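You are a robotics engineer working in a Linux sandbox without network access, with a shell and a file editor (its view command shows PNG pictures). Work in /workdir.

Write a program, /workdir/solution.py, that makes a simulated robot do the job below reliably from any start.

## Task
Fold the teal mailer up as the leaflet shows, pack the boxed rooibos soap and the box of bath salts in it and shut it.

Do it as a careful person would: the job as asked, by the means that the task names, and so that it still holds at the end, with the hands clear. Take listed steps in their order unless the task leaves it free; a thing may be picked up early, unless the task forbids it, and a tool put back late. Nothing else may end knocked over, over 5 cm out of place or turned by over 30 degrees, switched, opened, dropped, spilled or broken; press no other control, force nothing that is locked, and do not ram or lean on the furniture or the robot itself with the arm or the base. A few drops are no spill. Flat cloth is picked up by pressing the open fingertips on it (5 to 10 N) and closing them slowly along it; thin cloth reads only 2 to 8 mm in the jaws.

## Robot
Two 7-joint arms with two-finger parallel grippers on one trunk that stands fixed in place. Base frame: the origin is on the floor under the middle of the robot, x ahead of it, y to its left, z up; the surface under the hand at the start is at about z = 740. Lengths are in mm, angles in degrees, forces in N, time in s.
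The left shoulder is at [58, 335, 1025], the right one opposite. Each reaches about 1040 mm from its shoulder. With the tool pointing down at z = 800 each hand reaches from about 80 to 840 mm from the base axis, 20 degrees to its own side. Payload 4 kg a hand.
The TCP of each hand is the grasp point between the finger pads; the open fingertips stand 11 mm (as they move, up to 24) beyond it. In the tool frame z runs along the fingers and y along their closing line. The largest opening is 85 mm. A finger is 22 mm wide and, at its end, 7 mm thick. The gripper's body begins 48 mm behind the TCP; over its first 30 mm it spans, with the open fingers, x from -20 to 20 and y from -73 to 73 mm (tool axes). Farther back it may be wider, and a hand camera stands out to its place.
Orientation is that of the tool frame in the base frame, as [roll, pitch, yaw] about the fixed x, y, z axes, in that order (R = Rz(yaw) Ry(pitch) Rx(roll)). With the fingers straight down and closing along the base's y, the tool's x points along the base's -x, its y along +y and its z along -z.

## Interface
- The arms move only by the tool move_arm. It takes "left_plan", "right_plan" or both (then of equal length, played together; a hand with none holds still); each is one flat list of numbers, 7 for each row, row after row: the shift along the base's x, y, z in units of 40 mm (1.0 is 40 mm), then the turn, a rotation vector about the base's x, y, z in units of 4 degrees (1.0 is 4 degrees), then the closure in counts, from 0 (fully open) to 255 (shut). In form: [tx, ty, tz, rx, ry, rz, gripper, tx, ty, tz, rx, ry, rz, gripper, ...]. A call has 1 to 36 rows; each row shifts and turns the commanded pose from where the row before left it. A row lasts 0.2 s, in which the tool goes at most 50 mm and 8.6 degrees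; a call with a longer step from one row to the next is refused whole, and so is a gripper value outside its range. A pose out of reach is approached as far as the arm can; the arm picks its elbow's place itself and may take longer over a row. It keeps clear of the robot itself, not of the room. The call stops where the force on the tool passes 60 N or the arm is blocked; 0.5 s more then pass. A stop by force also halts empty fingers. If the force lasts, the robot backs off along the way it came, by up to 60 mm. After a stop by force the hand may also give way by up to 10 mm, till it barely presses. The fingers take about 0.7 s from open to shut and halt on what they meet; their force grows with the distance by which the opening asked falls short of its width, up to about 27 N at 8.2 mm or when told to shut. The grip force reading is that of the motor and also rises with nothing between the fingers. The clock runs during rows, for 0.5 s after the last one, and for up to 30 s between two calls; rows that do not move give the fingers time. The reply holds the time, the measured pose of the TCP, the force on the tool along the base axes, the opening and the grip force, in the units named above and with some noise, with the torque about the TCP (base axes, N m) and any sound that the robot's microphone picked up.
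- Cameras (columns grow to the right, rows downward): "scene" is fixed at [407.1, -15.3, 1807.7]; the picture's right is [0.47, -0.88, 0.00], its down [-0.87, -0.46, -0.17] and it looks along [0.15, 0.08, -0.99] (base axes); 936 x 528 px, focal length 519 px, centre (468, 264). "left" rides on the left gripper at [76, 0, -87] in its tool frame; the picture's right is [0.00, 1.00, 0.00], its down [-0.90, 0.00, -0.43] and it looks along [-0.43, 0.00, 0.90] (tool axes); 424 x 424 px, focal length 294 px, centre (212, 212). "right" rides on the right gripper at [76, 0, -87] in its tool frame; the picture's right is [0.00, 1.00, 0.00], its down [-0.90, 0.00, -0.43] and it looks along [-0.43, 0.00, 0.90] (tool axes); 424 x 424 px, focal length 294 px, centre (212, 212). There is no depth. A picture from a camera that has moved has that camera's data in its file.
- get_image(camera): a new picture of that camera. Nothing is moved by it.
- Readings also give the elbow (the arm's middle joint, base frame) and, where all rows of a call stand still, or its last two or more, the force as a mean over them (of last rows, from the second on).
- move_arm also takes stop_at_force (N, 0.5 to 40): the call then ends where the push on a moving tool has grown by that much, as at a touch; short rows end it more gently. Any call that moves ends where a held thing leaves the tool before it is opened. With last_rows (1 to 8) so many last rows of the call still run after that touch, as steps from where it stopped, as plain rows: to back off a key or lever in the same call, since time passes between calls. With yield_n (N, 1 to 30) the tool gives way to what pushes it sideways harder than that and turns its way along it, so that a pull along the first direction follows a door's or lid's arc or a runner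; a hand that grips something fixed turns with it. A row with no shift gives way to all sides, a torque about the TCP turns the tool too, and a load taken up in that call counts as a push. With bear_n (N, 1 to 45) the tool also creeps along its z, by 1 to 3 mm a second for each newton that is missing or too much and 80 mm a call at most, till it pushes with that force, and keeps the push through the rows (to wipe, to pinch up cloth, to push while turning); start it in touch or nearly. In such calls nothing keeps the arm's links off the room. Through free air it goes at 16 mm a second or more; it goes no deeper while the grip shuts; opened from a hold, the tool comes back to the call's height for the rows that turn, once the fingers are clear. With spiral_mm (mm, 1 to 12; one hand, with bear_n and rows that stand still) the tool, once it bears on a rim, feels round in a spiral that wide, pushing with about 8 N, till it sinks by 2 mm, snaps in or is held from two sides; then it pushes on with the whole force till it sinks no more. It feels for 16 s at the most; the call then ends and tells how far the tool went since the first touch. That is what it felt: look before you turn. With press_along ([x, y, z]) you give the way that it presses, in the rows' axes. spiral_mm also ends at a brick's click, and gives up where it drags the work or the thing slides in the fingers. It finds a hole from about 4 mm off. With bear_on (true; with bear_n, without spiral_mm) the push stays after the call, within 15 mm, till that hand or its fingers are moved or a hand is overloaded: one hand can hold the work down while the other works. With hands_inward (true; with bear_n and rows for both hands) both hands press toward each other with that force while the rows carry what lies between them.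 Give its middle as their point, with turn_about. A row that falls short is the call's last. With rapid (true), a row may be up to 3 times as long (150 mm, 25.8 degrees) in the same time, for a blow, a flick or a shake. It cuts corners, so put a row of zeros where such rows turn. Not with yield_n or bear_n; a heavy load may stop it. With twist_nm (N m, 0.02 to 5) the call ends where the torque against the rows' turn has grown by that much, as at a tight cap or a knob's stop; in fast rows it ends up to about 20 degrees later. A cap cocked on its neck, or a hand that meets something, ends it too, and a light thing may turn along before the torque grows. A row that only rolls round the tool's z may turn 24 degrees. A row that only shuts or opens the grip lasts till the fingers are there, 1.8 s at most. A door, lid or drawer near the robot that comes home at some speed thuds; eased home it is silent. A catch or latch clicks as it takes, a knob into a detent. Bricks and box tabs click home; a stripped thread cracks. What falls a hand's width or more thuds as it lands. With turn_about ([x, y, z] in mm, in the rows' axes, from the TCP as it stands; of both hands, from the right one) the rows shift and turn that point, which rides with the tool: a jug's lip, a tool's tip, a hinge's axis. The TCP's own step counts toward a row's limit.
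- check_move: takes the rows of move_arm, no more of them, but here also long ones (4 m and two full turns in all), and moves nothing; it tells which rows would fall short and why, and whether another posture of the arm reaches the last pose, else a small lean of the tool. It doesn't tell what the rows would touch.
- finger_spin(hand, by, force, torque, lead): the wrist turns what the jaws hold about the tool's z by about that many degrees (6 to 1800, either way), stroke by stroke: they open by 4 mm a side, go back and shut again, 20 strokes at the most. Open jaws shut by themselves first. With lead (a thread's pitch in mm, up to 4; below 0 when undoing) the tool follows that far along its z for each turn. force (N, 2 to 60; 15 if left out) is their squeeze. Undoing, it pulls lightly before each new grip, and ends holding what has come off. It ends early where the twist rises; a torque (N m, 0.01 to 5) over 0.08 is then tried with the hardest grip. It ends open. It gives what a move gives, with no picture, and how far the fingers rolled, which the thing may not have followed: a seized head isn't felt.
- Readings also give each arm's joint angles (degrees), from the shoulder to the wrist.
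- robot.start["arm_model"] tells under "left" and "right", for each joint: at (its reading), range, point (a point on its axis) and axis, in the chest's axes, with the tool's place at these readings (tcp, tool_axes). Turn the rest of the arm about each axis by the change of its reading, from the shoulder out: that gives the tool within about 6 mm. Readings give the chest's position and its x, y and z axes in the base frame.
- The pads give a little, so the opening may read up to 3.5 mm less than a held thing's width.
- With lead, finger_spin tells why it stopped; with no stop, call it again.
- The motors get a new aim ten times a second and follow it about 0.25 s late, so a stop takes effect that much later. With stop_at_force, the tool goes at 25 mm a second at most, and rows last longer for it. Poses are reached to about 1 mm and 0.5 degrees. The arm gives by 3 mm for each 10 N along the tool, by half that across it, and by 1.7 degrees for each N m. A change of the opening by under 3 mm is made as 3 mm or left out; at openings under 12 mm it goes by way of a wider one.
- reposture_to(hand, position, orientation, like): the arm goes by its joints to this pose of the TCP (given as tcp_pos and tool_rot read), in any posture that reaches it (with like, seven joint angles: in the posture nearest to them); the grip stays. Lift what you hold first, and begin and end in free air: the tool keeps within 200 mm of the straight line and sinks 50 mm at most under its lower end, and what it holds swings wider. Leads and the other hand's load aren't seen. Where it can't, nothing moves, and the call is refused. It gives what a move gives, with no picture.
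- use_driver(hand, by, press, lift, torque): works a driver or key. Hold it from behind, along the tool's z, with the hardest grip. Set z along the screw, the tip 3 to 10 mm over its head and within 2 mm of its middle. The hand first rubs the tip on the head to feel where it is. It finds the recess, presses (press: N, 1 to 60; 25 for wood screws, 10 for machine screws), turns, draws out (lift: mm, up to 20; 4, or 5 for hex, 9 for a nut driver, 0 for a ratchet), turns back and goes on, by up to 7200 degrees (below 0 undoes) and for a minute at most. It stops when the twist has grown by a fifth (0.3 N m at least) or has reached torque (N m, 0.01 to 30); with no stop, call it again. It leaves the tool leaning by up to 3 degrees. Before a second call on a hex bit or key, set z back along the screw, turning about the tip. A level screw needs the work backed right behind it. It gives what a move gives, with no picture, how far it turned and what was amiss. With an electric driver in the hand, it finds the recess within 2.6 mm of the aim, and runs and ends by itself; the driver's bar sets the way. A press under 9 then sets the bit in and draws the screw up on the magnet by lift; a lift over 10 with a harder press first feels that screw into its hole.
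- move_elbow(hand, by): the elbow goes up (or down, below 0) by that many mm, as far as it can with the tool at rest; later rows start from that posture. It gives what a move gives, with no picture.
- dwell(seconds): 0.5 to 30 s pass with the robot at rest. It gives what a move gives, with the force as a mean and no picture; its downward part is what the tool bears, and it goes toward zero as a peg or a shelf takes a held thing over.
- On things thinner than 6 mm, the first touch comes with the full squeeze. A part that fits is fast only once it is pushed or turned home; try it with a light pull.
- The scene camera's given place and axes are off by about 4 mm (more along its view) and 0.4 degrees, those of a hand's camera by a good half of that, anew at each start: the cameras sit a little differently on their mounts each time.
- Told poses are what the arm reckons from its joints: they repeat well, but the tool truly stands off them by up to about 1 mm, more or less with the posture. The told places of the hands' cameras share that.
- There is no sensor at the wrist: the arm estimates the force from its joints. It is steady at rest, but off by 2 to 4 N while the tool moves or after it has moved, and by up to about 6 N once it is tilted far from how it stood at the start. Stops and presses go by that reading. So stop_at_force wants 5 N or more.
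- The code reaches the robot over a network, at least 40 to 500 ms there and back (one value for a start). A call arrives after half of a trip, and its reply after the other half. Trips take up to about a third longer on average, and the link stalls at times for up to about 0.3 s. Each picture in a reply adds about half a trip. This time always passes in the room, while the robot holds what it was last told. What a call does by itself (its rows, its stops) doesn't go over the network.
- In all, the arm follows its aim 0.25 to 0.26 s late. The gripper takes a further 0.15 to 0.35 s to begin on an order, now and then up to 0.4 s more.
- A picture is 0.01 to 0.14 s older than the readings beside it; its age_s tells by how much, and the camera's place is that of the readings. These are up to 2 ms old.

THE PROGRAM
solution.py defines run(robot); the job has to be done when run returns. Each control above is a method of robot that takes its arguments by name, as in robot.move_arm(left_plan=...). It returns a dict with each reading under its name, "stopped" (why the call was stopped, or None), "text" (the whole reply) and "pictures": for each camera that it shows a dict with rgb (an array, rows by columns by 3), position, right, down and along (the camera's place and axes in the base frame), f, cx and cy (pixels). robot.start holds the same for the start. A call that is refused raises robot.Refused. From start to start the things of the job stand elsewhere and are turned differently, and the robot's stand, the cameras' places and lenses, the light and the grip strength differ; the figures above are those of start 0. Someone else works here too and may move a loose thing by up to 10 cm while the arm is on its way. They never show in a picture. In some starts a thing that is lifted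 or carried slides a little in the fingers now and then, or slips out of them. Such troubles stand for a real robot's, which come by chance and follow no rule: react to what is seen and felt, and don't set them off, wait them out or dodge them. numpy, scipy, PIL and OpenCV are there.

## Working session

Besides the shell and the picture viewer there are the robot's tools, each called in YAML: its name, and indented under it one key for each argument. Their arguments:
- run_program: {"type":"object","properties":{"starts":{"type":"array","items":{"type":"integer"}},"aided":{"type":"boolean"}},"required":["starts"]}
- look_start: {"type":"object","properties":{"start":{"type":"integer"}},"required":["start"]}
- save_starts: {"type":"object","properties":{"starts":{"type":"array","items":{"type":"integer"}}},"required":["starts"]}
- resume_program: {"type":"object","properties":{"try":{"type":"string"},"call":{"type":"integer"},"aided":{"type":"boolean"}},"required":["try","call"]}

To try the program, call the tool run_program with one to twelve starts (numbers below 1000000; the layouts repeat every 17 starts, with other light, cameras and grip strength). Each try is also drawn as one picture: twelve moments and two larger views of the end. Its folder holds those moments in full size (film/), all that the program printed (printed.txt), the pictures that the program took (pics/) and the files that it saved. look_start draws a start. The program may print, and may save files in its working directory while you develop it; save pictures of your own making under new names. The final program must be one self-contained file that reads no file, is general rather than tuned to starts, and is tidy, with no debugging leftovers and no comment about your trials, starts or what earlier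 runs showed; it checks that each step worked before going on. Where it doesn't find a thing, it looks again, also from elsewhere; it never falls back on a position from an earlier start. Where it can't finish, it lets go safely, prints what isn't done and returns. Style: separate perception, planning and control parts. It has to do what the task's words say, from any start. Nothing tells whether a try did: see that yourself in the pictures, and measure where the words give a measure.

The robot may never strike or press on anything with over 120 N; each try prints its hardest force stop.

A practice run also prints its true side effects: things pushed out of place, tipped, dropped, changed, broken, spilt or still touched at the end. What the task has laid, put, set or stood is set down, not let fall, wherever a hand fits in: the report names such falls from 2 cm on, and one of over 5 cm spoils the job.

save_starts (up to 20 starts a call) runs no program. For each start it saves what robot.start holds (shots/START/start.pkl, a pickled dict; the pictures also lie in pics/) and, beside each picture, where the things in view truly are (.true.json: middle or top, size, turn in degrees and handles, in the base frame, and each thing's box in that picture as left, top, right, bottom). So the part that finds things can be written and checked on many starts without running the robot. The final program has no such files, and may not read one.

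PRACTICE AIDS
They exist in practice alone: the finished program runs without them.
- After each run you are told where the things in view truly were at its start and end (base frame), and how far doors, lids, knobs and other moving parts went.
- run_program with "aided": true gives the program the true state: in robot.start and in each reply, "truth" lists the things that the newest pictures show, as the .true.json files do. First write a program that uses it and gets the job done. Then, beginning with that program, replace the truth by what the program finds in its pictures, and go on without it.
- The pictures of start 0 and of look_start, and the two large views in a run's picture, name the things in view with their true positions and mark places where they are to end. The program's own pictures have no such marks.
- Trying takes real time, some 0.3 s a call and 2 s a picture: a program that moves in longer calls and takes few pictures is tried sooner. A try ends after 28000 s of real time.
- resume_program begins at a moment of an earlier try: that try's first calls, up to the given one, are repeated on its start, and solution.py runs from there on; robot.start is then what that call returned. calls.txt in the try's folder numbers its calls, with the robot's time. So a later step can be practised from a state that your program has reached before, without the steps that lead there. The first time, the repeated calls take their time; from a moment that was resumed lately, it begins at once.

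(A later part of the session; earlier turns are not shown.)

```bash
cd /workdir && ls && ls src dev old && cat mk.sh && wc -l src/*.py dev/*.py && cat src/a_geo.py src/c_ctl.py
```

```text
dev
mk.sh
old
pics
runs
shots
solution.py
src
start0
tmp
dev:
ctl.py
dbg.py
e1.py
e2.py
e3.py
e4.py
e5.py
e6.py
e7.py
e8.py
e9.py
fake.py
kin.py
lib.py
model.py
mont.py
old_steps1.py
old_steps2.py
pv.py
rect.py
res.py
resume.py
steps.py

old:
dbg.py
e9.py
fake.py
src_053

src:
a_geo.py
b_see.py
c_ctl.py
d_steps.py
#!/bin/bash
cd /workdir; cat src/a_geo.py src/c_ctl.py src/d_steps.py dev/model.py dev/resume.py dev/dbg.py "$@" > solution.py; date
    82 src/a_geo.py
   248 src/b_see.py
   115 src/c_ctl.py
   399 src/d_steps.py
    98 dev/ctl.py
    70 dev/dbg.py
    10 dev/e1.py
    14 dev/e2.py
    20 dev/e3.py
    22 dev/e4.py
     6 dev/e5.py
    10 dev/e6.py
     8 dev/e7.py
    22 dev/e8.py
    33 dev/e9.py
    49 dev/fake.py
    27 dev/kin.py
    80 dev/lib.py
     1 dev/model.py
    11 dev/mont.py
   247 dev/old_steps1.py
   239 dev/old_steps2.py
    21 dev/pv.py
    21 dev/rect.py
     9 dev/res.py
     1 dev/resume.py
    47 dev/steps.py
  1910 total
import re

import cv2
import numpy as np
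from scipy.ndimage import distance_transform_edt, map_coordinates
from scipy.spatial.transform import Rotation as Rot

HANDS = ('left', 'right')
SIDE = {'left': -1, 'right': 1}
OTHER = {'left': 'right', 'right': 'left'}
TABLE = 740.0
UP = np.array([0.0, 0.0, 1.0])
SHOULDER = {'left': np.array([58.0, 335.0, 1025.0]), 'right': np.array([58.0, -335.0, 1025.0])}


def sin(a):
    return np.sin(np.radians(a))


def cos(a):
    return np.cos(np.radians(a))


def turn(axis, a):
    return Rot.from_euler(axis, a, degrees=True)


def vec(*x):
    return np.array(x, float)


def tool(side=0.0, fore=0.0, yaw=0.0):
    """Tool attitude in the mailer's axes. The fingers point down and the camera faces the front;
    the hand is rolled by yaw, then leans by side toward +x and by fore toward the front."""
    down = Rot.from_euler('xyz', [180, 0, 180], degrees=True)
    return turn('x', fore) * turn('y', side) * turn('z', yaw + 90) * down


def tip_reach(opening):
    """How far the fingertips stand beyond the TCP."""
    return np.sqrt(57.5 ** 2 - (opening / 2 - 5.7) ** 2) - 33.0


def tip_extent(attitude, direction):
    """How far the end of the shut fingers reaches from its middle along a direction."""
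    d = attitude.inv().apply(direction)
    return 11 * abs(d[0]) + 7 * abs(d[1])


def stretch(hand, pose):
    """The distance from the shoulder to the wrist."""
    return np.linalg.norm(pose[0] - pose[1].apply(310 * UP) - SHOULDER[hand])


class Frame:
    """Axes on the table top; the mailer's have x to its right and y toward its lid."""

    def __init__(self, x, y, yaw):
        self.origin = vec(x, y, TABLE)
        self.yaw = yaw
        self.rot = turn('z', yaw)

    def world(self, p):
        return self.origin + self.rot.apply(np.array(p, float))

    def local(self, p):
        return self.rot.inv().apply(np.array(p, float) - self.origin)

    def pose(self, tip, attitude, opening=0.0):
        """The TCP pose that puts the middle of the fingertips at tip."""
        rot = self.rot * attitude
        return self.world(tip) - rot.apply([0, 0, tip_reach(opening)]), rot, opening

    def touch(self, point, attitude, direction, height=None):
        """The pose in which the shut fingers, going along direction, just touch at point."""
        tip = np.array(point, float) - np.array(direction, float) * tip_extent(attitude, direction)
        if height is not None:
            tip[2] = height + tip_extent(attitude, -UP)
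        return self.pose(tip, attitude)


SQUARE = Frame(0, 0, -90)


class Trouble(Exception):
    """A step did not work."""


def wait(seconds):
    return 'wait', seconds


class Arms:
    """Plays paths of TCP poses on both arms and keeps track of what they were told."""

    JOINT_GIVE = np.array([0.72, 0.72, 1.0, 1.0, 2.7, 2.7, 2.7]) * 1e-6

    def __init__(self, robot):
        self.robot = robot
        self.state = robot.start
        self.heard = 0
        self.model = robot.start['arm_model']
        self.aim = {h: (*self.measured(h), min(self.state[h + '_opening'], 85.0)) for h in HANDS}

    def measured(self, hand):
        rot = Rot.from_euler('xyz', self.state[hand + '_tool_rot'], degrees=True)
        return np.array(self.state[hand + '_tcp_pos']), rot

    def opening(self, hand):
        return self.state[hand + '_opening']

    def tip(self, hand):
        p, rot = self.measured(hand)
        return p + rot.apply([0, 0, tip_reach(self.opening(hand))])

    def force(self, hand):
        return np.array(self.state[hand + '_contact_force'])

    def give(self, hand):
        """The fingertip's compliance (mm/N, base axes) in the present posture."""
        m = self.model[hand]
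        rot, shift, points, axes = Rot.identity(), np.zeros(3), [], []
        for q, at, point, axis in zip(self.state[hand + '_joint angles'], m['at'], m['point'], m['axis']):
            point, axis = np.array(point), np.array(axis) / np.linalg.norm(axis)
            points.append(rot.apply(point) + shift)
            axes.append(rot.apply(axis))
            step = Rot.from_rotvec(axis * np.radians(q - at))
            shift, rot = shift + rot.apply(point - step.apply(point)), rot * step
        along = self.measured(hand)[1].apply(UP)
        lever = np.cross(axes, rot.apply(m['tcp']) + shift + 24 * along - np.array(points))
        return (lever.T * self.JOINT_GIVE) @ lever + 0.12 * np.eye(3) + 0.24 * np.outer(along, along)

    def pushing(self, hand, pose, push):
        """The aim that makes the fingertip stand at pose while it pushes with a force (base axes)."""
        return (pose[0] + self.give(hand) @ push, *pose[1:])

    def shifted(self, hand, by, opening=None):
        p, rot, now = self.aim[hand]
        return p + by, rot, now if opening is None else opening

    def _rows(self, hand, path):
        last, speed, rows = self.aim[hand], 220.0, []
        for item in path:
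            if np.isscalar(item):
                speed = item
            elif isinstance(item[0], str):
                rows += [last] * int(round(item[1] / 0.2))
            else:
                step, spin = item[0] - last[0], (item[1] * last[1].inv()).as_rotvec()
                angle = np.degrees(np.linalg.norm(spin))
                roll = np.linalg.norm(step) < 1e-6 and np.linalg.norm(np.cross(spin, last[1].apply(UP))) < 1e-6
                n = max(1, int(np.ceil(max(np.linalg.norm(step) / (speed * 0.2), angle / (23 if roll else 8.4)) - 1e-3)))
                rows += [(last[0] + step * k / n, Rot.from_rotvec(spin * k / n) * last[1], item[2]) for k in range(1, n + 1)]
                last = item
        return rows

    def move(self, left=None, right=None, carrying=False, **options):
        """Play a path on either hand or both. A path lists poses, waits and speeds (mm/s).
        Returns False where the move was cut short."""
        rows = {h: self._rows(h, path) for h, path in zip(HANDS, (left, right)) if path}
        first, count = 0, max(map(len, rows.values()))
        while first < count:
            plans = {}
            for hand, poses in rows.items():
                flat = []
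                for k in range(first, min(first + 36, count)):
                    p, rot, opening = pose = poses[min(k, len(poses) - 1)]
                    flat += [*(p - self.aim[hand][0]) / 40, *np.degrees((rot * self.aim[hand][1].inv()).as_rotvec()) / 4,
                             round(np.clip(255 - 3 * opening, 0, 255))]
                    self.aim[hand] = pose
                plans[hand + '_plan'] = [float(x) for x in flat]
            self.state = self.robot.move_arm(**plans, **options)
            self.heard += self.state['text'].count('click')
            why = self.state['stopped']
            if why and 'left the tool' in why and not carrying:
                done = first + int(re.search(r'stopped in row (\d+)', self.state['text']).group(1))
                rest = {h: rows[h][min(done, len(rows[h])) - 1:] if h in rows else [self.aim[h]] for h in HANDS}
                self.settle(HANDS)
                return self.move(**rest, **options)
            if why or 'out of reach' in self.state['text']:
                self.settle(HANDS if why else rows)
                return False
            first += 36
        return True

    def reposture(self, hand, pose, like):
        self.state = self.robot.reposture_to(hand=hand, position=[float(x) for x in pose[0]], like=list(like),
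                                             orientation=[float(a) for a in pose[1].as_euler('xyz', degrees=True)])
        self.aim[hand] = (*pose[:2], self.aim[hand][2])

    def raise_elbow(self, hand):
        """Long rolls of the hand swing its elbow toward the other arm; this puts it back."""
        self.state = self.robot.move_elbow(hand=hand, by=300)

    def settle(self, hands):
        for hand in hands:
            self.aim[hand] = (*self.measured(hand), self.aim[hand][2])
```

```bash
cd /workdir && cat src/d_steps.py
```

```text
class Job:
    def __init__(self, robot):
        self.arms = Arms(robot)
        self.frame = SQUARE

    def move(self, paths, **options):
        return self.arms.move(**paths, **options)

    def push(self, hand, pose, force):
        return self.arms.pushing(hand, pose, self.frame.rot.apply(force))

    def rise(self, hand, by, opening=None):
        return self.arms.shifted(hand, by * UP, opening)

    def square(self, goal):
        """Slide the flat blank to goal, caged by a fingertip in each of two opposite inside corners."""
        start = self.frame
        slant = -1 if start.yaw > -90 else 1

        def corner(frame, hand, gap, height, force=0):
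            s, attitude = SIDE[hand], leans[hand]
            x = s * (149.5 + gap + tip_extent(attitude, vec(1, 0, 0)))
            y = s * slant * (60 + gap + tip_extent(attitude, vec(0, 1, 0)))
            pose = frame.touch((x, y, 0), attitude, np.zeros(3), height)
            return self.arms.pushing(hand, pose, frame.rot.apply(force * vec(-s, -s * slant * 0.7, -0.7)))

        leans = {}
        for hand, s in SIDE.items():
            out = vec(s, s * slant)
            home = (start.local(SHOULDER[hand]) - (165 * s, 70 * s * slant, 0))[:2]
            for lean in range(0, 44, 4):
                x, y = out * np.clip(out * lean * home / np.linalg.norm(home), -18, 4)
                leans[hand] = tool(side=x, fore=-y, yaw=-90 * s)
                if stretch(hand, corner(start, hand, 8, 110)) < 712:
                    break
        self.move({h: [corner(start, h, 8, 110)] for h in HANDS})
        peek(self, 'left'); peek(self, 'right'); peek(self, upd=True)
        start = self.frame
        self.move({h: [corner(start, h, 8, 15), 40, corner(start, h, 8, -1.5)] for h in HANDS})
        say(self, 'down', q=True)
        way = [Frame(*(start.origin + (goal.origin - start.origin) * k)[:2], start.yaw + (goal.yaw - start.yaw) * k)
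               for k in np.linspace(0, 1, 7)]
        self.move({h: [25, corner(start, h, 0, 0, 3.5), 60] + [corner(f, h, 0, 0, 3.5) for f in way[1:]] for h in HANDS})
        self.frame = goal
        say(self, 'dragged', q=True)
        self.move({h: [corner(goal, h, 6, 0), corner(goal, h, 8, 110)] for h in HANDS})
        peek(self, 'left'); peek(self, 'right'); peek(self, upd=True)

    def above(self, spot, attitude, height):
        return self.frame.touch((*spot, 0), attitude, np.zeros(3), height)

    def press(self, hand, spot, attitude):
        """The path that goes down on the floor of the mailer and holds it to the table."""
        self.held = self.above(spot, attitude, 3)
        return [40, self.held, 60, self.brace(hand, 0, 0)]

    def brace(self, hand, x, y):
        """The holding hand's aim when it also takes up a push on the mailer."""
        return self.push(hand, self.held, (x, y, -34))

    def unpress(self, hand, spot, attitude, height):
        return [60, self.above(spot, attitude, 4), 220, self.above(spot, attitude, height)]

    def front_wall(self, over=142):
        F, x, spot, holder = self.frame, -30, (-10, 25), tool(side=30, yaw=-270)

        def on_wall(a, force=0, lap=12, back=0):
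            attitude = tool(side=-20 * np.clip((a - 30) / 60, 0, 1) * (lap > 5))
            out, normal = vec(0, -cos(a), sin(a)), vec(0, sin(a), cos(a))
            point = vec(x, -59 - back, 1.5) + (62.5 if a < 90 else 48) * out - 1.5 * normal
            height = min(46, point[2] - lap) if a < 90 else point[2]
            return self.push('left', F.touch(point, attitude, (0, 1, 0), height), -force * out + min(4, a / 3) * normal)

        ready = self.above((spot[0] + 70, spot[1]), holder, 90)
        self.move(dict(right=[*self.rolling('right', self.arms.aim['right'], ready), ready], left=[self.above((x - 30, -145), tool(), 70)]))
        say(self, 'ready', q=True)
        self.arms.raise_elbow('right')
        self.move(dict(right=[self.above(spot, holder, 8), *self.press('right', spot, holder)],
                       left=[self.above((x, -140), tool(), 15), 60, self.above((x, -140), tool(), -1.5), wait(0.6), on_wall(0, 0, 1.5, 1)]))
        say(self, 'pre', q=True)
        self.move(dict(right=[6, self.brace('right', 0, -9)], left=[10, on_wall(0, 17, 1.5), wait(0.2), 15, on_wall(3, 17, 1.5), 40]
                       + [on_wall(a, 18, 1) for a in range(6, 43, 6)]))
        say(self, '42'); peek(self)
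        self.move(dict(left=[120, on_wall(30, 0, 2, 8), on_wall(14, 0, 13, 10), wait(0.2), 70]
                       + [on_wall(a, max(0, (60 - a) / 10)) for a in range(15, 136, 10)] + [30, on_wall(over)], right=[self.brace('right', 0, -1)]))
        say(self, 'over', q=True); peek(self)
        self.move(dict(left=[wait(3), 100, on_wall(125), self.above((x, -75), tool(side=-20), 80)],
                       right=[wait(3.8)] + self.unpress('right', spot, holder, 20) + [self.above((120, 10), tool(side=20, yaw=-270), 100)]))
        say(self, 'off'); peek(self, upd=True)

    def raise_lid(self):
        F, x, spot, holder = self.frame, -30, (-5, -22), tool(side=24, fore=20)
        worker = tool(fore=9, yaw=25)

        def on_tuck(lid, force, lap):
            bend = lid + min(9, lid * 0.4)
            out = vec(0, cos(bend), sin(bend))
            point = vec(x, 122 + 114.6 * cos(lid), 1.5 + 114.6 * sin(lid)) + 56.4 * out
            point -= lap * (out if bend > 99 else vec(0, -sin(9), 1))
            pose = F.touch(point, worker, (0, -1, 0), max(0, point[2]))
            return self.push('left', pose, (0, -force, min(1, lid / 5) - 1))

        behind = (x, 313)
        ready = self.above((80, -10), holder, 90)
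        self.move(dict(right=[*self.rolling('right', self.arms.aim['right'], ready), ready, self.above(spot, holder, 30), self.above(spot, holder, 8)],
                       left=[self.above((-120, -40), tool(side=-10), 110), self.above((-110, 200), worker, 60), self.above(behind, worker, 15),
                             50, self.above(behind, worker, -2)]))
        self.move(dict(right=self.press('right', spot, holder) + [wait(0.6), 10, self.brace('right', 0, 4)], left=[wait(0.8), 25, on_tuck(0, 10, 2.5)]))
        say(self, 'push', q=True)
        self.move(dict(left=[12, on_tuck(1, 10, 2.5), 30, on_tuck(3, 9, 2.5), 70] + [on_tuck(a, 9 - a / 7, 2.5) for a in range(9, 40, 6)]
                       + [150, on_tuck(20, -8, 2.5), self.above(behind, worker, 35), self.above(behind, worker, 3)]))
        say(self, 'set'); peek(self)
        self.move(dict(left=[70] + [on_tuck(a, 6 - a / 10, 18) for a in range(8, 49, 8)] + [130]
                       + [on_tuck(a, 0, min(32, a - 38)) for a in range(58, 100, 10)] + [wait(0.6)]))
        say(self, 'lid up'); peek(self)

    def back_wall(self, over=145):
        F, x = self.frame, -30

        def on_wall(a, r, force=0, lift=0):
            attitude = tool(side=-12, fore=-15 - 15 * np.clip((a - 50) / 60, 0, 1), yaw=180)
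            out, normal = vec(0, cos(a), sin(a)), vec(0, -sin(a), cos(a))
            point = vec(x, 59, 1.5) + r * out - 1.5 * normal
            height = max(-1, point[2] - (1 if force else 7)) + lift
            return self.push('left', F.touch(point, attitude, (0, -1, 0), height), -force * out + min(3, a / 3) * normal)

        rolled = self.arms.aim['left'][0], F.rot * tool(fore=9, yaw=180), 0
        down = [F.touch((x, y, 0), tool(side=-8, fore=fore, yaw=180), (0, -1, 0), z)
                for y, z, fore in ((105, 105, -2), (98, 72, -12), (100, 48, -17), (108, 26, -17), (123, 14, -15))]
        if not self.move(dict(left=[rolled, 120, *down, 60, on_wall(0, 67, lift=5), 20, on_wall(0, 67, lift=-1)])): return
        self.move(dict(left=[30, on_wall(0, 64.5, 14, -1), 12, on_wall(3, 64.5, 14), 40] + [on_wall(a, 64.5, 14) for a in range(7, 43, 7)]
                       + [100, on_wall(30, 74), on_wall(15, 76), on_wall(3, 74)], right=[10, self.brace('right', 0, 8), wait(2), 40, self.brace('right', 0, 3)]))
        say(self, 'under', ['left'], q=True); peek(self)
        self.move(dict(left=[70, on_wall(12, 60), on_wall(28, 53), on_wall(45, 48)] + [on_wall(a, 48) for a in range(60, 91, 15)]))
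        say(self, '90', ['left'], q=True); peek(self)
        self.move(dict(left=[70] + [on_wall(a, 48) for a in range(105, 136, 15)] + [30, on_wall(over, 48)]))
        say(self, 'over', ['left'], q=True); peek(self)
        self.move(dict(left=[wait(3.4), 100, on_wall(120, 48), on_wall(95, 48), self.above((x - 10, 125), tool(side=-20, fore=-20, yaw=180), 30),
                             220, self.above((-185, 125), tool(side=-40, fore=-5, yaw=195), 25)]))
        say(self, 'off', ['left'], q=True); peek(self, upd=True)

    def ears(self, hand, walls, over=152):
        F, s = self.frame, SIDE[hand]
        attitude = tool(side=50 * s, yaw=-205 * s)

        def on_ear(t, a, d=38, gap=0):
            wall = walls[t]
            along, inward = vec(0, t * cos(wall), sin(wall)), vec(0, -t * sin(wall), cos(wall))
            out, normal = vec(s * cos(a), 0, 0) + inward * sin(a), vec(-s * sin(a), 0, 0) + inward * cos(a)
            return F.touch(vec(95 * s, 59 * t, 1.5) + d * out - (1.5 + gap) * normal + (15 + 4 * sin(a)) * along, attitude, normal)

        for t in (1, -1):
            self.move({hand: [self.above((185 * s, 90 * t), attitude, 15), on_ear(t, 0, gap=14), 80]
                       + [on_ear(t, a) for a in range(0, 141, 20)] + [40, on_ear(t, over)]})
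            say(self, 'ear', [hand], q=True); peek(self)
            self.move({hand: [wait(2.6), 120, on_ear(t, 125), on_ear(t, 100), on_ear(t, 75), 220, self.above((185 * s, 25 * t), attitude, 15)]})
            peek(self)

    def roll_of(self, hand, rot):
        """The hand's roll in the mailer's axes, within the range that its wrist allows."""
        attitude = self.frame.rot.inv() * rot * tool().inv()
        yaw = attitude.as_euler('XYZ', degrees=True)[2] * -SIDE[hand]
        return ((yaw + 40) % 360 - 40) * -SIDE[hand]

    def rolling(self, hand, start, goal):
        """The path that rolls the hand on the spot from pose start to the roll of pose goal."""
        by = self.roll_of(hand, goal[1]) - self.roll_of(hand, start[1])
        return [(start[0], start[1] * turn('z', -by * k / 3), start[2]) for k in (1, 2, 3)] if abs(by) > 40 else []

    def swap(self, holder):
        """Hand the holding over to holder; the other hand goes out to its own side."""
        s, worker = SIDE[holder], OTHER[holder]
        spot, attitude = (30 * s, -4), tool(side=18 * s, yaw=-270 * s)
        p, rot = self.arms.measured(worker)
        up, ready = (p + 95 * UP, rot, 0), self.above((-190 * s, -10), tool(side=-25 * s, yaw=190 * s), 95)
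        out = self.frame.pose((-190 * s, -10, 100), self.frame.rot.inv() * rot)
        first = self.above((185 * s, -10), tool(side=25 * s, yaw=-230 * s), 95)
        self.move({worker: [60, (p + UP, rot, 0), 220, up, out, *self.rolling(worker, out, ready), ready],
                   holder: [wait(1), first, self.above(spot, attitude, 90)]})
        say(self, 'swap0', q=True)
        self.arms.raise_elbow(holder)
        self.move({holder: [self.above(spot, attitude, 8), *self.press(holder, spot, attitude)]})
        say(self, 'swap', q=True); peek(self, upd=True)

    def jaws(self, hand, x, y, z, opening, lean=0, fore=0, force=(0, 0)):
        """The open hand on its own side of the mailer, its outer fingertip's inner edge x from the middle."""
        s = SIDE[hand]
        attitude = tool(side=s * lean, fore=fore, yaw=-180 * s)
        across = attitude.apply((0, 1, 0))
        tip = vec(s * x, y, z) - across * np.sign(across[0]) * s * opening / 2
        return self.push(hand, self.frame.pose(tip, attitude, opening), vec(s * force[0], 0, force[1]))

    def crease_side(self, hand):
        F, s = self.frame, SIDE[hand]

        def on_end(a, push=0, r=61.5, lift=0):
            lean = -a / 4
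            out, normal = vec(s * cos(a), 0, sin(a)), vec(-s * sin(a), 0, cos(a))
            point = vec(168 * s, -3, 1.5 + min(1.5, a / 15)) + r * out - 1.5 * normal
            tip = point + 11 * vec(s * cos(lean), 0, -sin(lean)) - 2 * vec(s * sin(lean), 0, cos(lean))
            tip[2] = max(tip[2], -0.7) + lift
            return self.push(hand, F.pose(tip, tool(side=s * lean, yaw=-270 * s)), -push * out + min(1.5, a / 3) * normal)

        self.move({hand: [on_end(0, r=72, lift=60), on_end(0, r=72, lift=8), 20, on_end(0, r=72, lift=-1.5)]})
        self.move({hand: [25, on_end(0, 13, lift=-1.5), wait(0.2), 12, on_end(3, 13), 45] + [on_end(a, 13) for a in range(9, 59, 7)],
                   OTHER[hand]: [wait(0.2), 15, self.brace(OTHER[hand], 6 * s, 0)]})
        say(self, 'push', [hand], q=True); peek(self)
        self.move({hand: [100, on_end(45, r=68), on_end(25, r=90)], OTHER[hand]: [15, self.brace(OTHER[hand], -2 * s, 0)]})
        say(self, 'creased', [hand]); peek(self)

    def raise_side(self, hand):
        F, s = self.frame, SIDE[hand]

        def pinched(outer, total, opening=0, pull=0, back=0):
            point = vec(98.2, 1.5) + 70 * vec(cos(outer), sin(outer)) + (40 + back) * vec(cos(total), sin(total))
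            pose = F.pose((s * point[0], -28, point[1]), tool(side=s * (90 - total), yaw=-180 * s), opening)
            return self.push(hand, pose, pull * vec(s * cos(outer), 0, sin(outer)))

        start = pinched(0, 50, 50)
        self.move({hand: [F.pose((262 * s, -28, 45), tool(side=20 * s, yaw=-180 * s), 50), self.shift(start, (32 * s, 0, -7)), 70,
                          self.shift(start, (2 * s, 0, -7)), pinched(0, 50, 30), pinched(0, 50, 14), pinched(0, 50), wait(0.6)]})
        say(self, 'pinch', [hand], q=True); peek(self)
        self.move({hand: [70] + [pinched(0, a, pull=7) for a in (55, 70, 85, 100)] + [wait(0.4)]})
        say(self, '100', [hand]); peek(self)
        self.move({hand: [70] + [pinched(b, 105, pull=2) for b in range(12, 85, 12)] + [wait(1)]})
        say(self, 'lifted', [hand], q=True); peek(self)
        self.move({hand: [100, pinched(65, 100), pinched(50, 95), pinched(50, 95, 50), wait(0.4), 220, pinched(45, 85, 50, back=45)]})
        say(self, 'off', [hand]); peek(self)

    def shift(self, pose, by):
        return pose[0] + self.frame.rot.apply(by), *pose[1:]

    def on_side(self, hand, x, z, lean=0, opening=0, press=0, y=25):
        return self.jaws(hand, x, y, z, opening, lean, 40, (0, -press))

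    def roll_side(self, hand):
        def jaws(*args):
            return self.on_side(hand, *args)

        self.move({hand: [jaws(235, 105, 25, 85), jaws(240, 48, 45, 85), 90, jaws(165, 50, 45, 85), jaws(135, 49, 45, 80)]})
        say(self, 'near', [hand], q=True); peek(self)
        self.move({hand: [70, jaws(115, 50, 45, 68), jaws(101, 52, 40, 55), jaws(100, 53, 25, 47)]})
        say(self, 'up', [hand], q=True); peek(self)
        self.move({hand: [40, jaws(100, 53, 12, 42), jaws(100, 50, 0, 38), jaws(100, 43, 0, 32), jaws(100, 40, 0, 25), jaws(100, 38, 0, 18),
                          jaws(101, 28, 0, 16), jaws(98, 28, 0, 6), wait(0.8)]})
        say(self, 'shut', [hand], q=True); peek(self)
        self.lock_side(hand)

    def lock_side(self, hand):
        def jaws(*args):
            return self.on_side(hand, *args)

        clicks = self.arms.heard
        if hand == 'right':
            self.move(dict(left=[60, self.rise('left', 25)]))
        for attempt in range(4):
            self.move({hand: [25, jaws(98, 16, 0, 6, 44), wait(0.6)]})
            say(self, 'down', [hand]); peek(self)
            if self.arms.heard > clicks:
                break
            self.move({hand: [60, jaws(98, 18, 0, 6, 10), jaws(101, 18, 0, 30, 10), wait(0.6), 25, jaws(101, 16, 0, 30, 44), wait(0.6),
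                              60, jaws(101, 22, 0, 30), jaws(98, 22, 0, 6), wait(0.8)]})
            say(self, 'again', [hand]); peek(self)
        self.move({hand: [80, jaws(98, 19, 0, 6), jaws(102, 21, 0, 14), jaws(107, 30, 0, 25)]})
        say(self, 'off', [hand]); peek(self)

    def clamp_ears(self, hand):
        F, s = self.frame, SIDE[hand]
        attitude = tool(yaw=-270 * s)

        def astride(a, force=0, lift=0):
            y, z = 59 + 51 * cos(a) - 42 * sin(a), 1.5 + 51 * sin(a) + 42 * cos(a)
            return self.push(hand, F.pose((99 * s, 0, z + lift), attitude, 2 * (y - 7)), -force * UP)

        p, rot = self.arms.measured(hand)
        self.move({hand: [60, (p + UP, rot, 0), 220, self.above((30 * s, -10), attitude, 90), astride(66, lift=25), 60, astride(66, lift=4), wait(0.4)]})
        self.move({hand: [20, astride(68, 3), astride(74, 4), wait(0.2), astride(80, 5), wait(0.2), astride(86, 6), wait(0.2), astride(92, 12), wait(0.4)]})
        say(self, 'clamp', [hand], q=True); peek(self)

    def carry(self, goal):
        """Take the left hand off the ears and let the right one slide the mailer to goal by its wall."""
        F = self.frame
        self.move(dict(right=[self.on_side('right', 107, 32, 0, 25), self.on_side('right', 95, 32), wait(0.8)],
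                       left=[F.pose((-99, -5, 80), tool(yaw=270), 16), F.pose((-140, -20, 100), tool(yaw=270))]))
        self.frame = goal
        self.move(dict(right=[80, self.on_side('right', 95, 32), wait(0.2), self.on_side('right', 107, 32, 0, 25), wait(0.4), 150, self.on_side('right', 107, 95, 0, 25, y=-20)],
                       left=[goal.pose((-231, -3, 100), tool(yaw=270))]))
        say(self, 'carried', q=True); peek(self, upd=True)
        spot, attitude = (30, -12), tool(side=18, yaw=-270)
        self.move(dict(right=[self.above((60, -20), tool(side=18, fore=10, yaw=-240), 100), self.above(spot, attitude, 90)]))
        self.arms.raise_elbow('right')
        self.move(dict(right=[self.above(spot, attitude, 8), *self.press('right', spot, attitude)]))
        say(self, 'hold', q=True)

    def clear_hands(self):
        F = self.frame
        self.move(dict(left=[self.on_side('left', 107, 90, 0, 25, y=-15), F.pose((-280, -20, 220), tool(side=-25, fore=20, yaw=180))],
                       right=self.unpress('right', (30, -12), tool(side=18, yaw=-270), 95) + [F.pose((200, -20, 130), tool(side=10, yaw=-200))]))
        self.arms.reposture('left', F.pose((-300, 20, 200), tool(side=-50, yaw=270)), (-45, 65, -55, 70, -20, 80, -70))
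        say(self, 'clear', q=True); peek(self, upd=True)

    def pack(self, box, x):
        centre, yaw, (length, width, height) = box
        F, arms = self.frame, self.arms
        roll = (yaw + 170) % 180 - 170
        attitude = tool(yaw=roll)
        spot = centre + (SQUARE.rot * attitude).apply((6, 0, 0))

        def over(z, opening):
            return Frame(*spot[:2], -90).pose((0, 0, centre[2] - height / 2 - TABLE + z), attitude, opening)

        def inside(z, opening, x=x, y=-4):
            return F.pose((x, y, z), tool(side=-4 * np.sign(x)), opening)

        grip = width - 4
        high = over(100, 85)
        self.move(dict(right=[*self.rolling('right', arms.aim['right'], high), high, over(30, 85), 80, over(6, width + 22), over(6, grip), wait(0.6)]))
        say(self, 'grip', ['right'], q=True); print(arms.state['right_finger_force'])
        self.move(dict(right=[100, over(85, grip), 200, F.pose((190, -25, 90), tool(), grip), inside(90, grip, y=-15), inside(82, grip),
                              120, inside(25, grip), 40, inside(11, grip)]), carrying=True)
        say(self, 'in', ['right'], q=True); peek(self, 'right')
        self.move(dict(right=[inside(11, width + 4), wait(0.4), 100, inside(30, width + 4), 220, inside(90, width + 4), F.pose((200, -25, 110), tool(), 85)]))
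        say(self, 'out', ['right']); peek(self, upd=True)

    def on_lid(self, lid, u, x=0, front=0):
        return vec(x, 60, 64.5) + u * vec(0, cos(lid), sin(lid)) + front * vec(0, -sin(lid), cos(lid))

    def at_tuck(self, hand, bend, opening=0, x=47, press=0, lid=86):
        s = SIDE[hand]
        tip = self.on_lid(lid, 114.6 + 26 * cos(bend), s * x, 26 * sin(bend))
        return self.push(hand, self.frame.pose(tip, tool(side=85 * s, fore=lid + bend - 90, yaw=-270 * s), opening), -press * UP)

    def at_wing(self, hand, a, d=38, out=0, lid=86):
        s = SIDE[hand]
        x, front = 87.3 + d * cos(a) + 1.5 * sin(a) + out, d * sin(a) - 1.5 * cos(a) - 6.5 * (a < 90)
        opening = max(20, front + np.interp(a, (100, 150), (22, 1.5))) if a < 150 else front + 1.5
        return self.frame.pose(self.on_lid(lid, 72, s * x, front - opening / 2), tool(side=80 * s, fore=lid - 90, yaw=-270 * s), opening)

    def bend_tuck(self):
        ready, out = self.at_tuck('right', 0, 60, 150), self.frame.pose((190, -30, 150), tool(side=20), 60)
        self.move(dict(right=[out, *self.rolling('right', out, ready), ready, 120, self.at_tuck('right', 0, 60),
                              self.at_tuck('right', 0, 30), self.at_tuck('right', 0), wait(0.6)],
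                       left=[self.at_wing('left', -35, out=70)]))
        say(self, 'tuck', q=True); peek(self)
        self.move(dict(right=[self.at_tuck('right', b, press=8) for b in range(0, 97, 8)]))
        say(self, 'bent', ['right'], q=True); peek(self)
        self.move(dict(right=[self.at_tuck('right', b, press=8) for b in range(90, 49, -8)]))
        say(self, 'rest', ['right']); peek(self)

    def fold_wing(self, hand, over=160):
        self.move({hand: [self.at_wing(hand, -35, out=70), self.at_wing(hand, -35, out=8), 70] + [self.at_wing(hand, a) for a in range(0, 91, 15)]})
        say(self, 'wing90', [hand], q=True); peek(self)
        self.move({hand: [60] + [self.at_wing(hand, a) for a in (105, 120, 130, 140, 150, over)] + [wait(0.6)]})
        say(self, 'wing', [hand], q=True); peek(self)
        self.move({hand: [wait(2.4), 80] + [self.at_wing(hand, a) for a in (145, 130, 115, 100, 85)] + [220, self.at_wing(hand, 85, out=85)]})
        say(self, 'off', [hand]); peek(self)

    def pass_tuck(self):
        self.move(dict(left=[self.at_tuck('left', 50, 30, 160), 120, self.at_tuck('left', 50, 22), self.at_tuck('left', 50), wait(0.6)]))
        self.move(dict(left=[self.at_tuck('left', 50, press=8)],
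                       right=[self.at_tuck('right', 50), self.at_tuck('right', 50, 25), wait(0.4), self.at_tuck('right', 50, 25, 180)]))
        say(self, 'passed', q=True); peek(self)

    def shut_lid(self):
        F, x = self.frame, 40

        def behind(y, out=0):
            return F.touch((55 + out, y, 45 + out / 2), tool(side=50, fore=-18, yaw=-180), (0, -1, 0))

        def on_corner(lid, bend, r=30, slack=0):
            upper = self.on_lid(lid, 86, x, -1.5)
            lower = self.on_lid(lid, 114.6 + r * cos(bend) + 1.5 * sin(bend), x, r * sin(bend) - 1.5 * cos(bend))
            fore = max(np.degrees(np.arctan2(upper[2] - lower[2], upper[1] - lower[1])), -3)
            across = vec(0, cos(fore), sin(fore))
            lower = lower + 6.5 * across * (lid + bend < 175)
            opening = (upper - lower) @ across + slack
            return F.pose(lower + across * opening / 2, tool(fore=fore, yaw=90), opening)

        def on_top(lid, fore, lift=0):
            across = vec(0, cos(fore), sin(fore))
            return F.pose(self.on_lid(lid, 92, x, -1.5 - lift) - across * 35, tool(fore=fore, yaw=90), 70)

        first, up = on_corner(86, 50, 46, 15), F.pose((-130, 20, 260), tool(side=-45, yaw=270), 25)
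        self.move(dict(right=[behind(85, 130), behind(78), 40, behind(59.5)],
                       left=[wait(2), self.at_tuck('left', 50), self.at_tuck('left', 50, 25), wait(0.4), self.at_tuck('left', 50, 25, 130)]))
        say(self, 'stop', q=True); peek(self, 'left')
        self.move(dict(left=[up, *self.rolling('left', up, first), self.shift(first, (0, 0, 45)), 100, self.shift(first, (0, 0, 10))]))
        say(self, 'above', q=True); peek(self); peek(self, 'left')
        self.move(dict(left=[50] + [on_corner(*p) for p in ((88, 51, 46, 12), (98, 54, 46, 8), (110, 58, 46, 4), (120, 64, 46, 2), (126, 72, 45),
                                                             (131, 82, 44), (135, 94, 41), (139, 106, 37), (142, 115, 34), (146, 120, 31))]))
        say(self, '146', ['left']); peek(self)
        self.move(dict(left=[50, on_corner(153, 120), on_corner(162, 116, 28)]))
        say(self, '162', ['left']); peek(self)
        self.move(dict(left=[60, on_top(162, 30), on_top(170, 20), 30, on_top(180.5, 12), wait(1)]))
        say(self, 'home'); peek(self)
        self.move(dict(left=[60, on_top(180, 12, 10), 220, on_top(180, 12, 110)], right=[wait(1), behind(80), behind(85, 130)]))
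        say(self, 'off'); peek(self); peek(self, 'left'); peek(self, 'right')
```

```bash
cd /workdir && cat src/b_see.py
```

```text
# ---------------------------------------------------------------- shapes

CARD = 3.0
BOARD = vec(130, 180, 8)
CARTONS = {'soap': ('orange', vec(82, 52, 19)), 'salts': ('green', vec(100, 46, 18))}


def dense(corners, step=5.0):
    """Points along the rim of a polygon."""
    corners = np.array(corners, float)
    return np.vstack([np.linspace(a, b, int(np.linalg.norm(b - a) / step) + 1, endpoint=False)
                      for a, b in zip(corners, np.roll(corners, -1, 0))])


def lay_out():
    """The blank's panels: their parent, the way out from the crease, the crease's distance and the rim."""
    def across(half):
        return half + [(-x, y) for x, y in half[::-1]]

    tuck = [(82.5, 236.6)] + [(60.5 + 22 * cos(a), 271 + 22 * sin(a)) for a in range(0, 91, 15)]
    notch = [(11 * cos(a), 11 * sin(a) - 121.5) for a in (0, 30, 60)]
    ear = [(95, 119.5), (123, 117.5), (149.5, 104), (149.5, 66), (146, 62), (95, 62)]
    wing = [(87.3, 124), (100, 128.5), (110, 136), (125, 153), (141, 177), (141, 211), (87.3, 229)]
    panels = {'floor': (None, (0, 1), 0, across([(98.2, -59), (98.2, 59)])),
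              'front': ('floor', (0, -1), 59, across([(95, -59), (95, -121.5)] + notch)),
              'back': ('floor', (0, 1), 59, across([(95, 59), (95, 122)])),
              'lid': ('back', (0, 1), 122, across([(87.3, 122), (87.3, 236.6)])),
              'tuck': ('lid', (0, 1), 236.6, across(tuck))}
    for side, s in SIDE.items():
        for name, parent, crease, rim in (
                ('front ear', 'front', 95, [(x, -y) for x, y in ear]), ('back ear', 'back', 95, ear), ('wing', 'lid', 87.3, wing),
                ('outer', 'floor', 98.2, [(98.2, -60), (161.3, -60), (161.3, 60), (98.2, 60)]),
                ('top', side + ' outer', 161.3, [(161.3, -57), (168, -57), (168, 57), (161.3, 57)]),
                ('inner', side + ' top', 168, [(168, -56.5), (229.5, -53), (229.5, 53), (168, 56.5)])):
            panels[f'{side} {name}'] = parent, (s, 0), crease, [(s * x, y) for x, y in rim]
    return {name: (parent, vec(*out, 0), crease, dense([(x, y, CARD / 2) for x, y in rim]))
            for name, (parent, out, crease, rim) in panels.items()}


PANELS = lay_out()


def mailer_faces(frame, folds, eye):
    """The rims of those faces of the mailer that are turned toward eye; folds gives the creases' angles."""
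    placed, faces = {None: (frame.rot.as_matrix(), frame.origin)}, []
    for name, (parent, out, crease, rim) in PANELS.items():
        rot, shift = placed[parent]
        if folds.get(name):
            pivot = out * crease + UP * CARD / 2
            step = Rot.from_rotvec(np.cross(out, UP) * np.radians(folds[name])).as_matrix()
            rot, shift = rot @ step, shift + rot @ (pivot - step @ pivot)
        placed[name] = rot, shift
        points, normal = rim @ rot.T + shift, rot[:, 2]
        faces.append(points + normal * np.sign(normal @ (eye - points[0])) * CARD / 2)
    return faces


def block_faces(frame, size, foot):
    """The rims of the top and the sides of a block that stands foot above the table."""
    ring = size[:2] / 2 * np.array([(1, 1), (-1, 1), (-1, -1), (1, -1)])
    low, high = (frame.world([(x, y, z) for x, y in ring]) for z in (foot, foot + size[2]))
    return [dense(high, 3)] + [dense([low[k - 1], low[k], high[k], high[k - 1]], 3) for k in range(4)]


# ---------------------------------------------------------------- perception

HUES = {'teal': (158, 205, 0.27), 'green': (85, 158, 0.2), 'orange': (5, 27, 0.27), 'wood': (27, 50, 0.2)}
CELL = 4.0
GRID = np.stack(np.meshgrid(np.arange(100, 1100, CELL), np.arange(-650, 750, CELL), indexing='ij'), -1)


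def disc(radius):
    return cv2.getStructuringElement(cv2.MORPH_ELLIPSE, (2 * int(radius) + 1,) * 2)


def grown(mask, radius):
    return cv2.dilate(mask.astype(np.uint8), disc(radius)) > 0


def closed(mask, radius):
    return ~grown(~grown(mask, radius), radius)


def opened(mask, radius):
    return grown(~grown(~mask, radius), radius)


def robot_balls(state):
    """Balls (centre, radius) that cover both arms."""
    balls = []
    for hand in HANDS:
        tcp, elbow = np.array(state[hand + '_tcp_pos']), np.array(state[hand + '_elbow'])
        rot = Rot.from_euler('xyz', state[hand + '_tool_rot'], degrees=True)
        half, wrist = state[hand + '_opening'] / 2, tcp - rot.apply(310 * UP)
        parts = [((x, s * y, z), r) for s in (-1, 1) for x in (-5, 5)
                 for y, z, r in ((half + 4, tip_reach(2 * half) - 5, 10), (half + 5, 5, 11), (half + 8, -8, 14), (half * 0.8 + 16, -24, 20),
                                 (half * 0.5 + 30, -42, 24), (half * 0.2 + 42, -60, 24))]
        parts += [((0, 0, -66), 26), ((76, 0, -100), 30), ((40, 0, -115), 30), ((0, 0, -105), 42)]
        balls += [(tcp + rot.apply(p), r) for p, r in parts]
        for a, b, r in ((tcp - rot.apply(140 * UP), wrist, 58), (wrist, elbow, 78), (elbow, SHOULDER[hand], 90)):
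            balls += [(p, r) for p in np.linspace(a, b, 12)]
    return balls


class View:
    """A picture with its camera's place, sorted into colours; free marks what the robot doesn't hide."""

    def __init__(self, picture, state, error):
        self.told = np.array(picture['position'], float), np.array([picture[k] for k in ('right', 'down', 'along')], float)
        self.focal, self.centre = picture['f'], vec(picture['cx'], picture['cy']) - 0.5
        rgb = cv2.GaussianBlur(np.asarray(picture['rgb'], np.float32), (0, 0), 0.7)
        self.shape = rgb.shape[:2]
        self.correct(error)
        self.free = ~self.cover(robot_balls(state))
        plain = (np.ptp(rgb, axis=2) < 0.25 * rgb[..., 1]) & (rgb[..., 1] > 70)
        if plain.mean() > 0.02:
            white = np.median(rgb[plain] / rgb[plain][:, 1:2], axis=0)
            rgb = rgb / white
        hue, depth, value = cv2.split(cv2.cvtColor(rgb + 6, cv2.COLOR_RGB2HSV))
        self.colours = {name: (hue > low) & (hue < high) & (depth > least) for name, (low, high, least) in HUES.items()}
        self.colours['pale'] = (depth < 0.14) & (value > 0.5 * np.percentile(value, 90))

    def correct(self, error):
        """Take the camera to sit off its told place by error (mm and degrees, in its own axes)."""
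        self.error = error
        self.eye = self.told[0] + error[:3] @ self.told[1]
        self.axes = Rot.from_rotvec(np.radians(error[3:])).as_matrix() @ self.told[1]

    def project(self, points):
        p = (points - self.eye) @ self.axes.T
        depth = np.maximum(p[..., 2], 10)
        return self.centre + self.focal * p[..., :2] / depth[..., None], depth

    def sample(self, image, pixels):
        return map_coordinates(image.astype(np.float32), [pixels[..., 1], pixels[..., 0]], order=1)

    def draw(self, faces):
        mask = np.zeros(self.shape, np.uint8)
        for face in faces:
            pixels, depth = self.project(face)
            if (depth > 10).sum() > 2:
                cv2.fillPoly(mask, [np.round(pixels[depth > 10] * 16).astype(np.int32)], 1, shift=4)
        return mask > 0

    def cover(self, balls):
        rims = []
        for centre, radius in balls:
            ray = centre - self.eye
            if np.linalg.norm(ray) > radius + 5:
                across = np.linalg.svd(ray[None])[2][1:]
                rims.append(centre + radius * np.array([(cos(a), sin(a)) for a in range(0, 360, 20)]) @ across)
        return self.draw(rims)

    def from_above(self, image, height):
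        """An image as it lies on the grid at a height over the table, zero where the robot hides it."""
        pixels, depth = self.project(np.dstack([GRID, np.full(GRID.shape[:2], TABLE + height)]))
        return self.sample(image * self.free, pixels) * (depth > 10)


def search(evidence, faces, yaws, band=4):
    """Where a flat shape best covers the positive evidence on the grid, with negative evidence round it.
    Returns its frame and the share of it that is borne out."""
    reach = int(max(np.linalg.norm(f[:, :2], axis=1).max() for f in faces) / CELL) + band + 1
    evidence = cv2.copyMakeBorder(np.clip(evidence, -1, 1).astype(np.float32), *[reach] * 4, cv2.BORDER_CONSTANT, value=0)
    best = -np.inf, None
    for yaw in yaws:
        shape = np.zeros((2 * reach + 1,) * 2, np.uint8)
        for face in faces:
            cv2.fillPoly(shape, [np.round((turn('z', yaw).apply(face)[:, 1::-1] / CELL + reach) * 16).astype(np.int32)], 1, shift=4)
        around = grown(shape, band) & (shape == 0)
        scores = cv2.matchTemplate(evidence, (0.5 * shape / shape.sum() - 0.5 * around / around.sum()).astype(np.float32), cv2.TM_CCORR)
        at = np.unravel_index(scores.argmax(), scores.shape)
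        if scores[at] > best[0]:
            best = scores[at], Frame(*GRID[at], yaw)
    return best[1], best[0]


def align(views, masks, shape, spread, scales=(8, 3, 1.2)):
    """Fit a shape's outline to the rims of masks. shape(x, view) gives its faces for the unknowns x, which are
    near zero within spread. Returns x and the share of the visible outline that then lies on the rims."""
    fields = [distance_transform_edt(~m) - distance_transform_edt(m) + m - 0.5 for m in masks]
    x = np.zeros(len(spread))

    def outline(view):
        faces = shape(x, view)
        pixels, depth = view.project(np.vstack(faces))
        slit = max(1, 2.5 * view.focal / np.median(depth))
        rim = grown(~closed(view.draw(faces), slit), 2) & ~grown(~view.free, 2)
        rim[:4] = rim[-4:] = rim[:, :4] = rim[:, -4:] = False
        return (view.sample(rim, pixels) > 0.5) & (depth > 40)

    def gaps(x):
        found = []
        for view, field, keep in zip(views, fields, kept):
            pixels, depth = view.project(np.vstack(shape(x, view))[keep])
            pixels = np.clip(pixels, 0, np.array(view.shape[::-1]) - 1)
            found.append(view.sample(field, pixels) / np.maximum(view.focal / depth, 1))
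        return np.concatenate(found)

    for scale in scales:
        kept = [outline(view) for view in views]
        if sum(map(np.sum, kept)) < 25:
            return x, 0.0
        for _ in range(5):
            gap = gaps(x)
            slope = np.array([(gaps(x + d) - gaps(x - d)) / (2 * d.sum()) for d in np.diag(np.minimum(spread, 1) * 0.3)]).T
            weight = 1 / (1 + (gap / scale) ** 2) ** 2 / (4 * scale)
            x = x - np.linalg.solve((slope.T * weight) @ slope + np.diag(1 / spread ** 2), slope.T @ (weight * gap) + x / spread ** 2)
    return x, np.mean(abs(gaps(x)) < 2.5)


def moved(frame, x):
    return Frame(*frame.world((x[0], x[1], 0))[:2], frame.yaw + x[2])


def votes(views, wanted, height, against=None):
    """The views' evidence on the grid: positive where they show a wanted colour, negative where they show another."""
    total = 0
    for view in views:
        yes = np.any([view.colours[c] for c in wanted], 0)
        no = ~yes if against is None else np.any([view.colours[c] for c in against], 0)
        total = total + view.from_above(yes * 1.0 - no, height)
    return total


def find_blank(views):
    flat = [rim for *_, rim in PANELS.values()]
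    frame, score = search(votes(views, ['teal'], CARD), flat, range(-180, 180, 3))
    return frame, score


def fit_mailer(views, frame, folds, spread=(20, 20, 6)):
    x, share = align(views, [closed(v.colours['teal'], 1) for v in views],
                     lambda x, view: mailer_faces(moved(frame, x), folds, view.eye), np.array(spread, float))
    return moved(frame, x), share


def find_board(views):
    evidence = votes(views, ['wood', 'orange', 'green'], BOARD[2], ['pale', 'teal'])
    return search(evidence, block_faces(Frame(0, 0, 0), BOARD, 0)[:1], range(0, 180, 4))


def table_edge(views):
    """How far ahead the table top begins."""
    top = np.clip(votes(views, ['pale', 'teal'], 0), -1, 1)[:, abs(GRID[0, :, 1] - 100) < 400].sum(1)
    return GRID[np.argmax(np.cumsum(-top[:150])), 0, 0]
```

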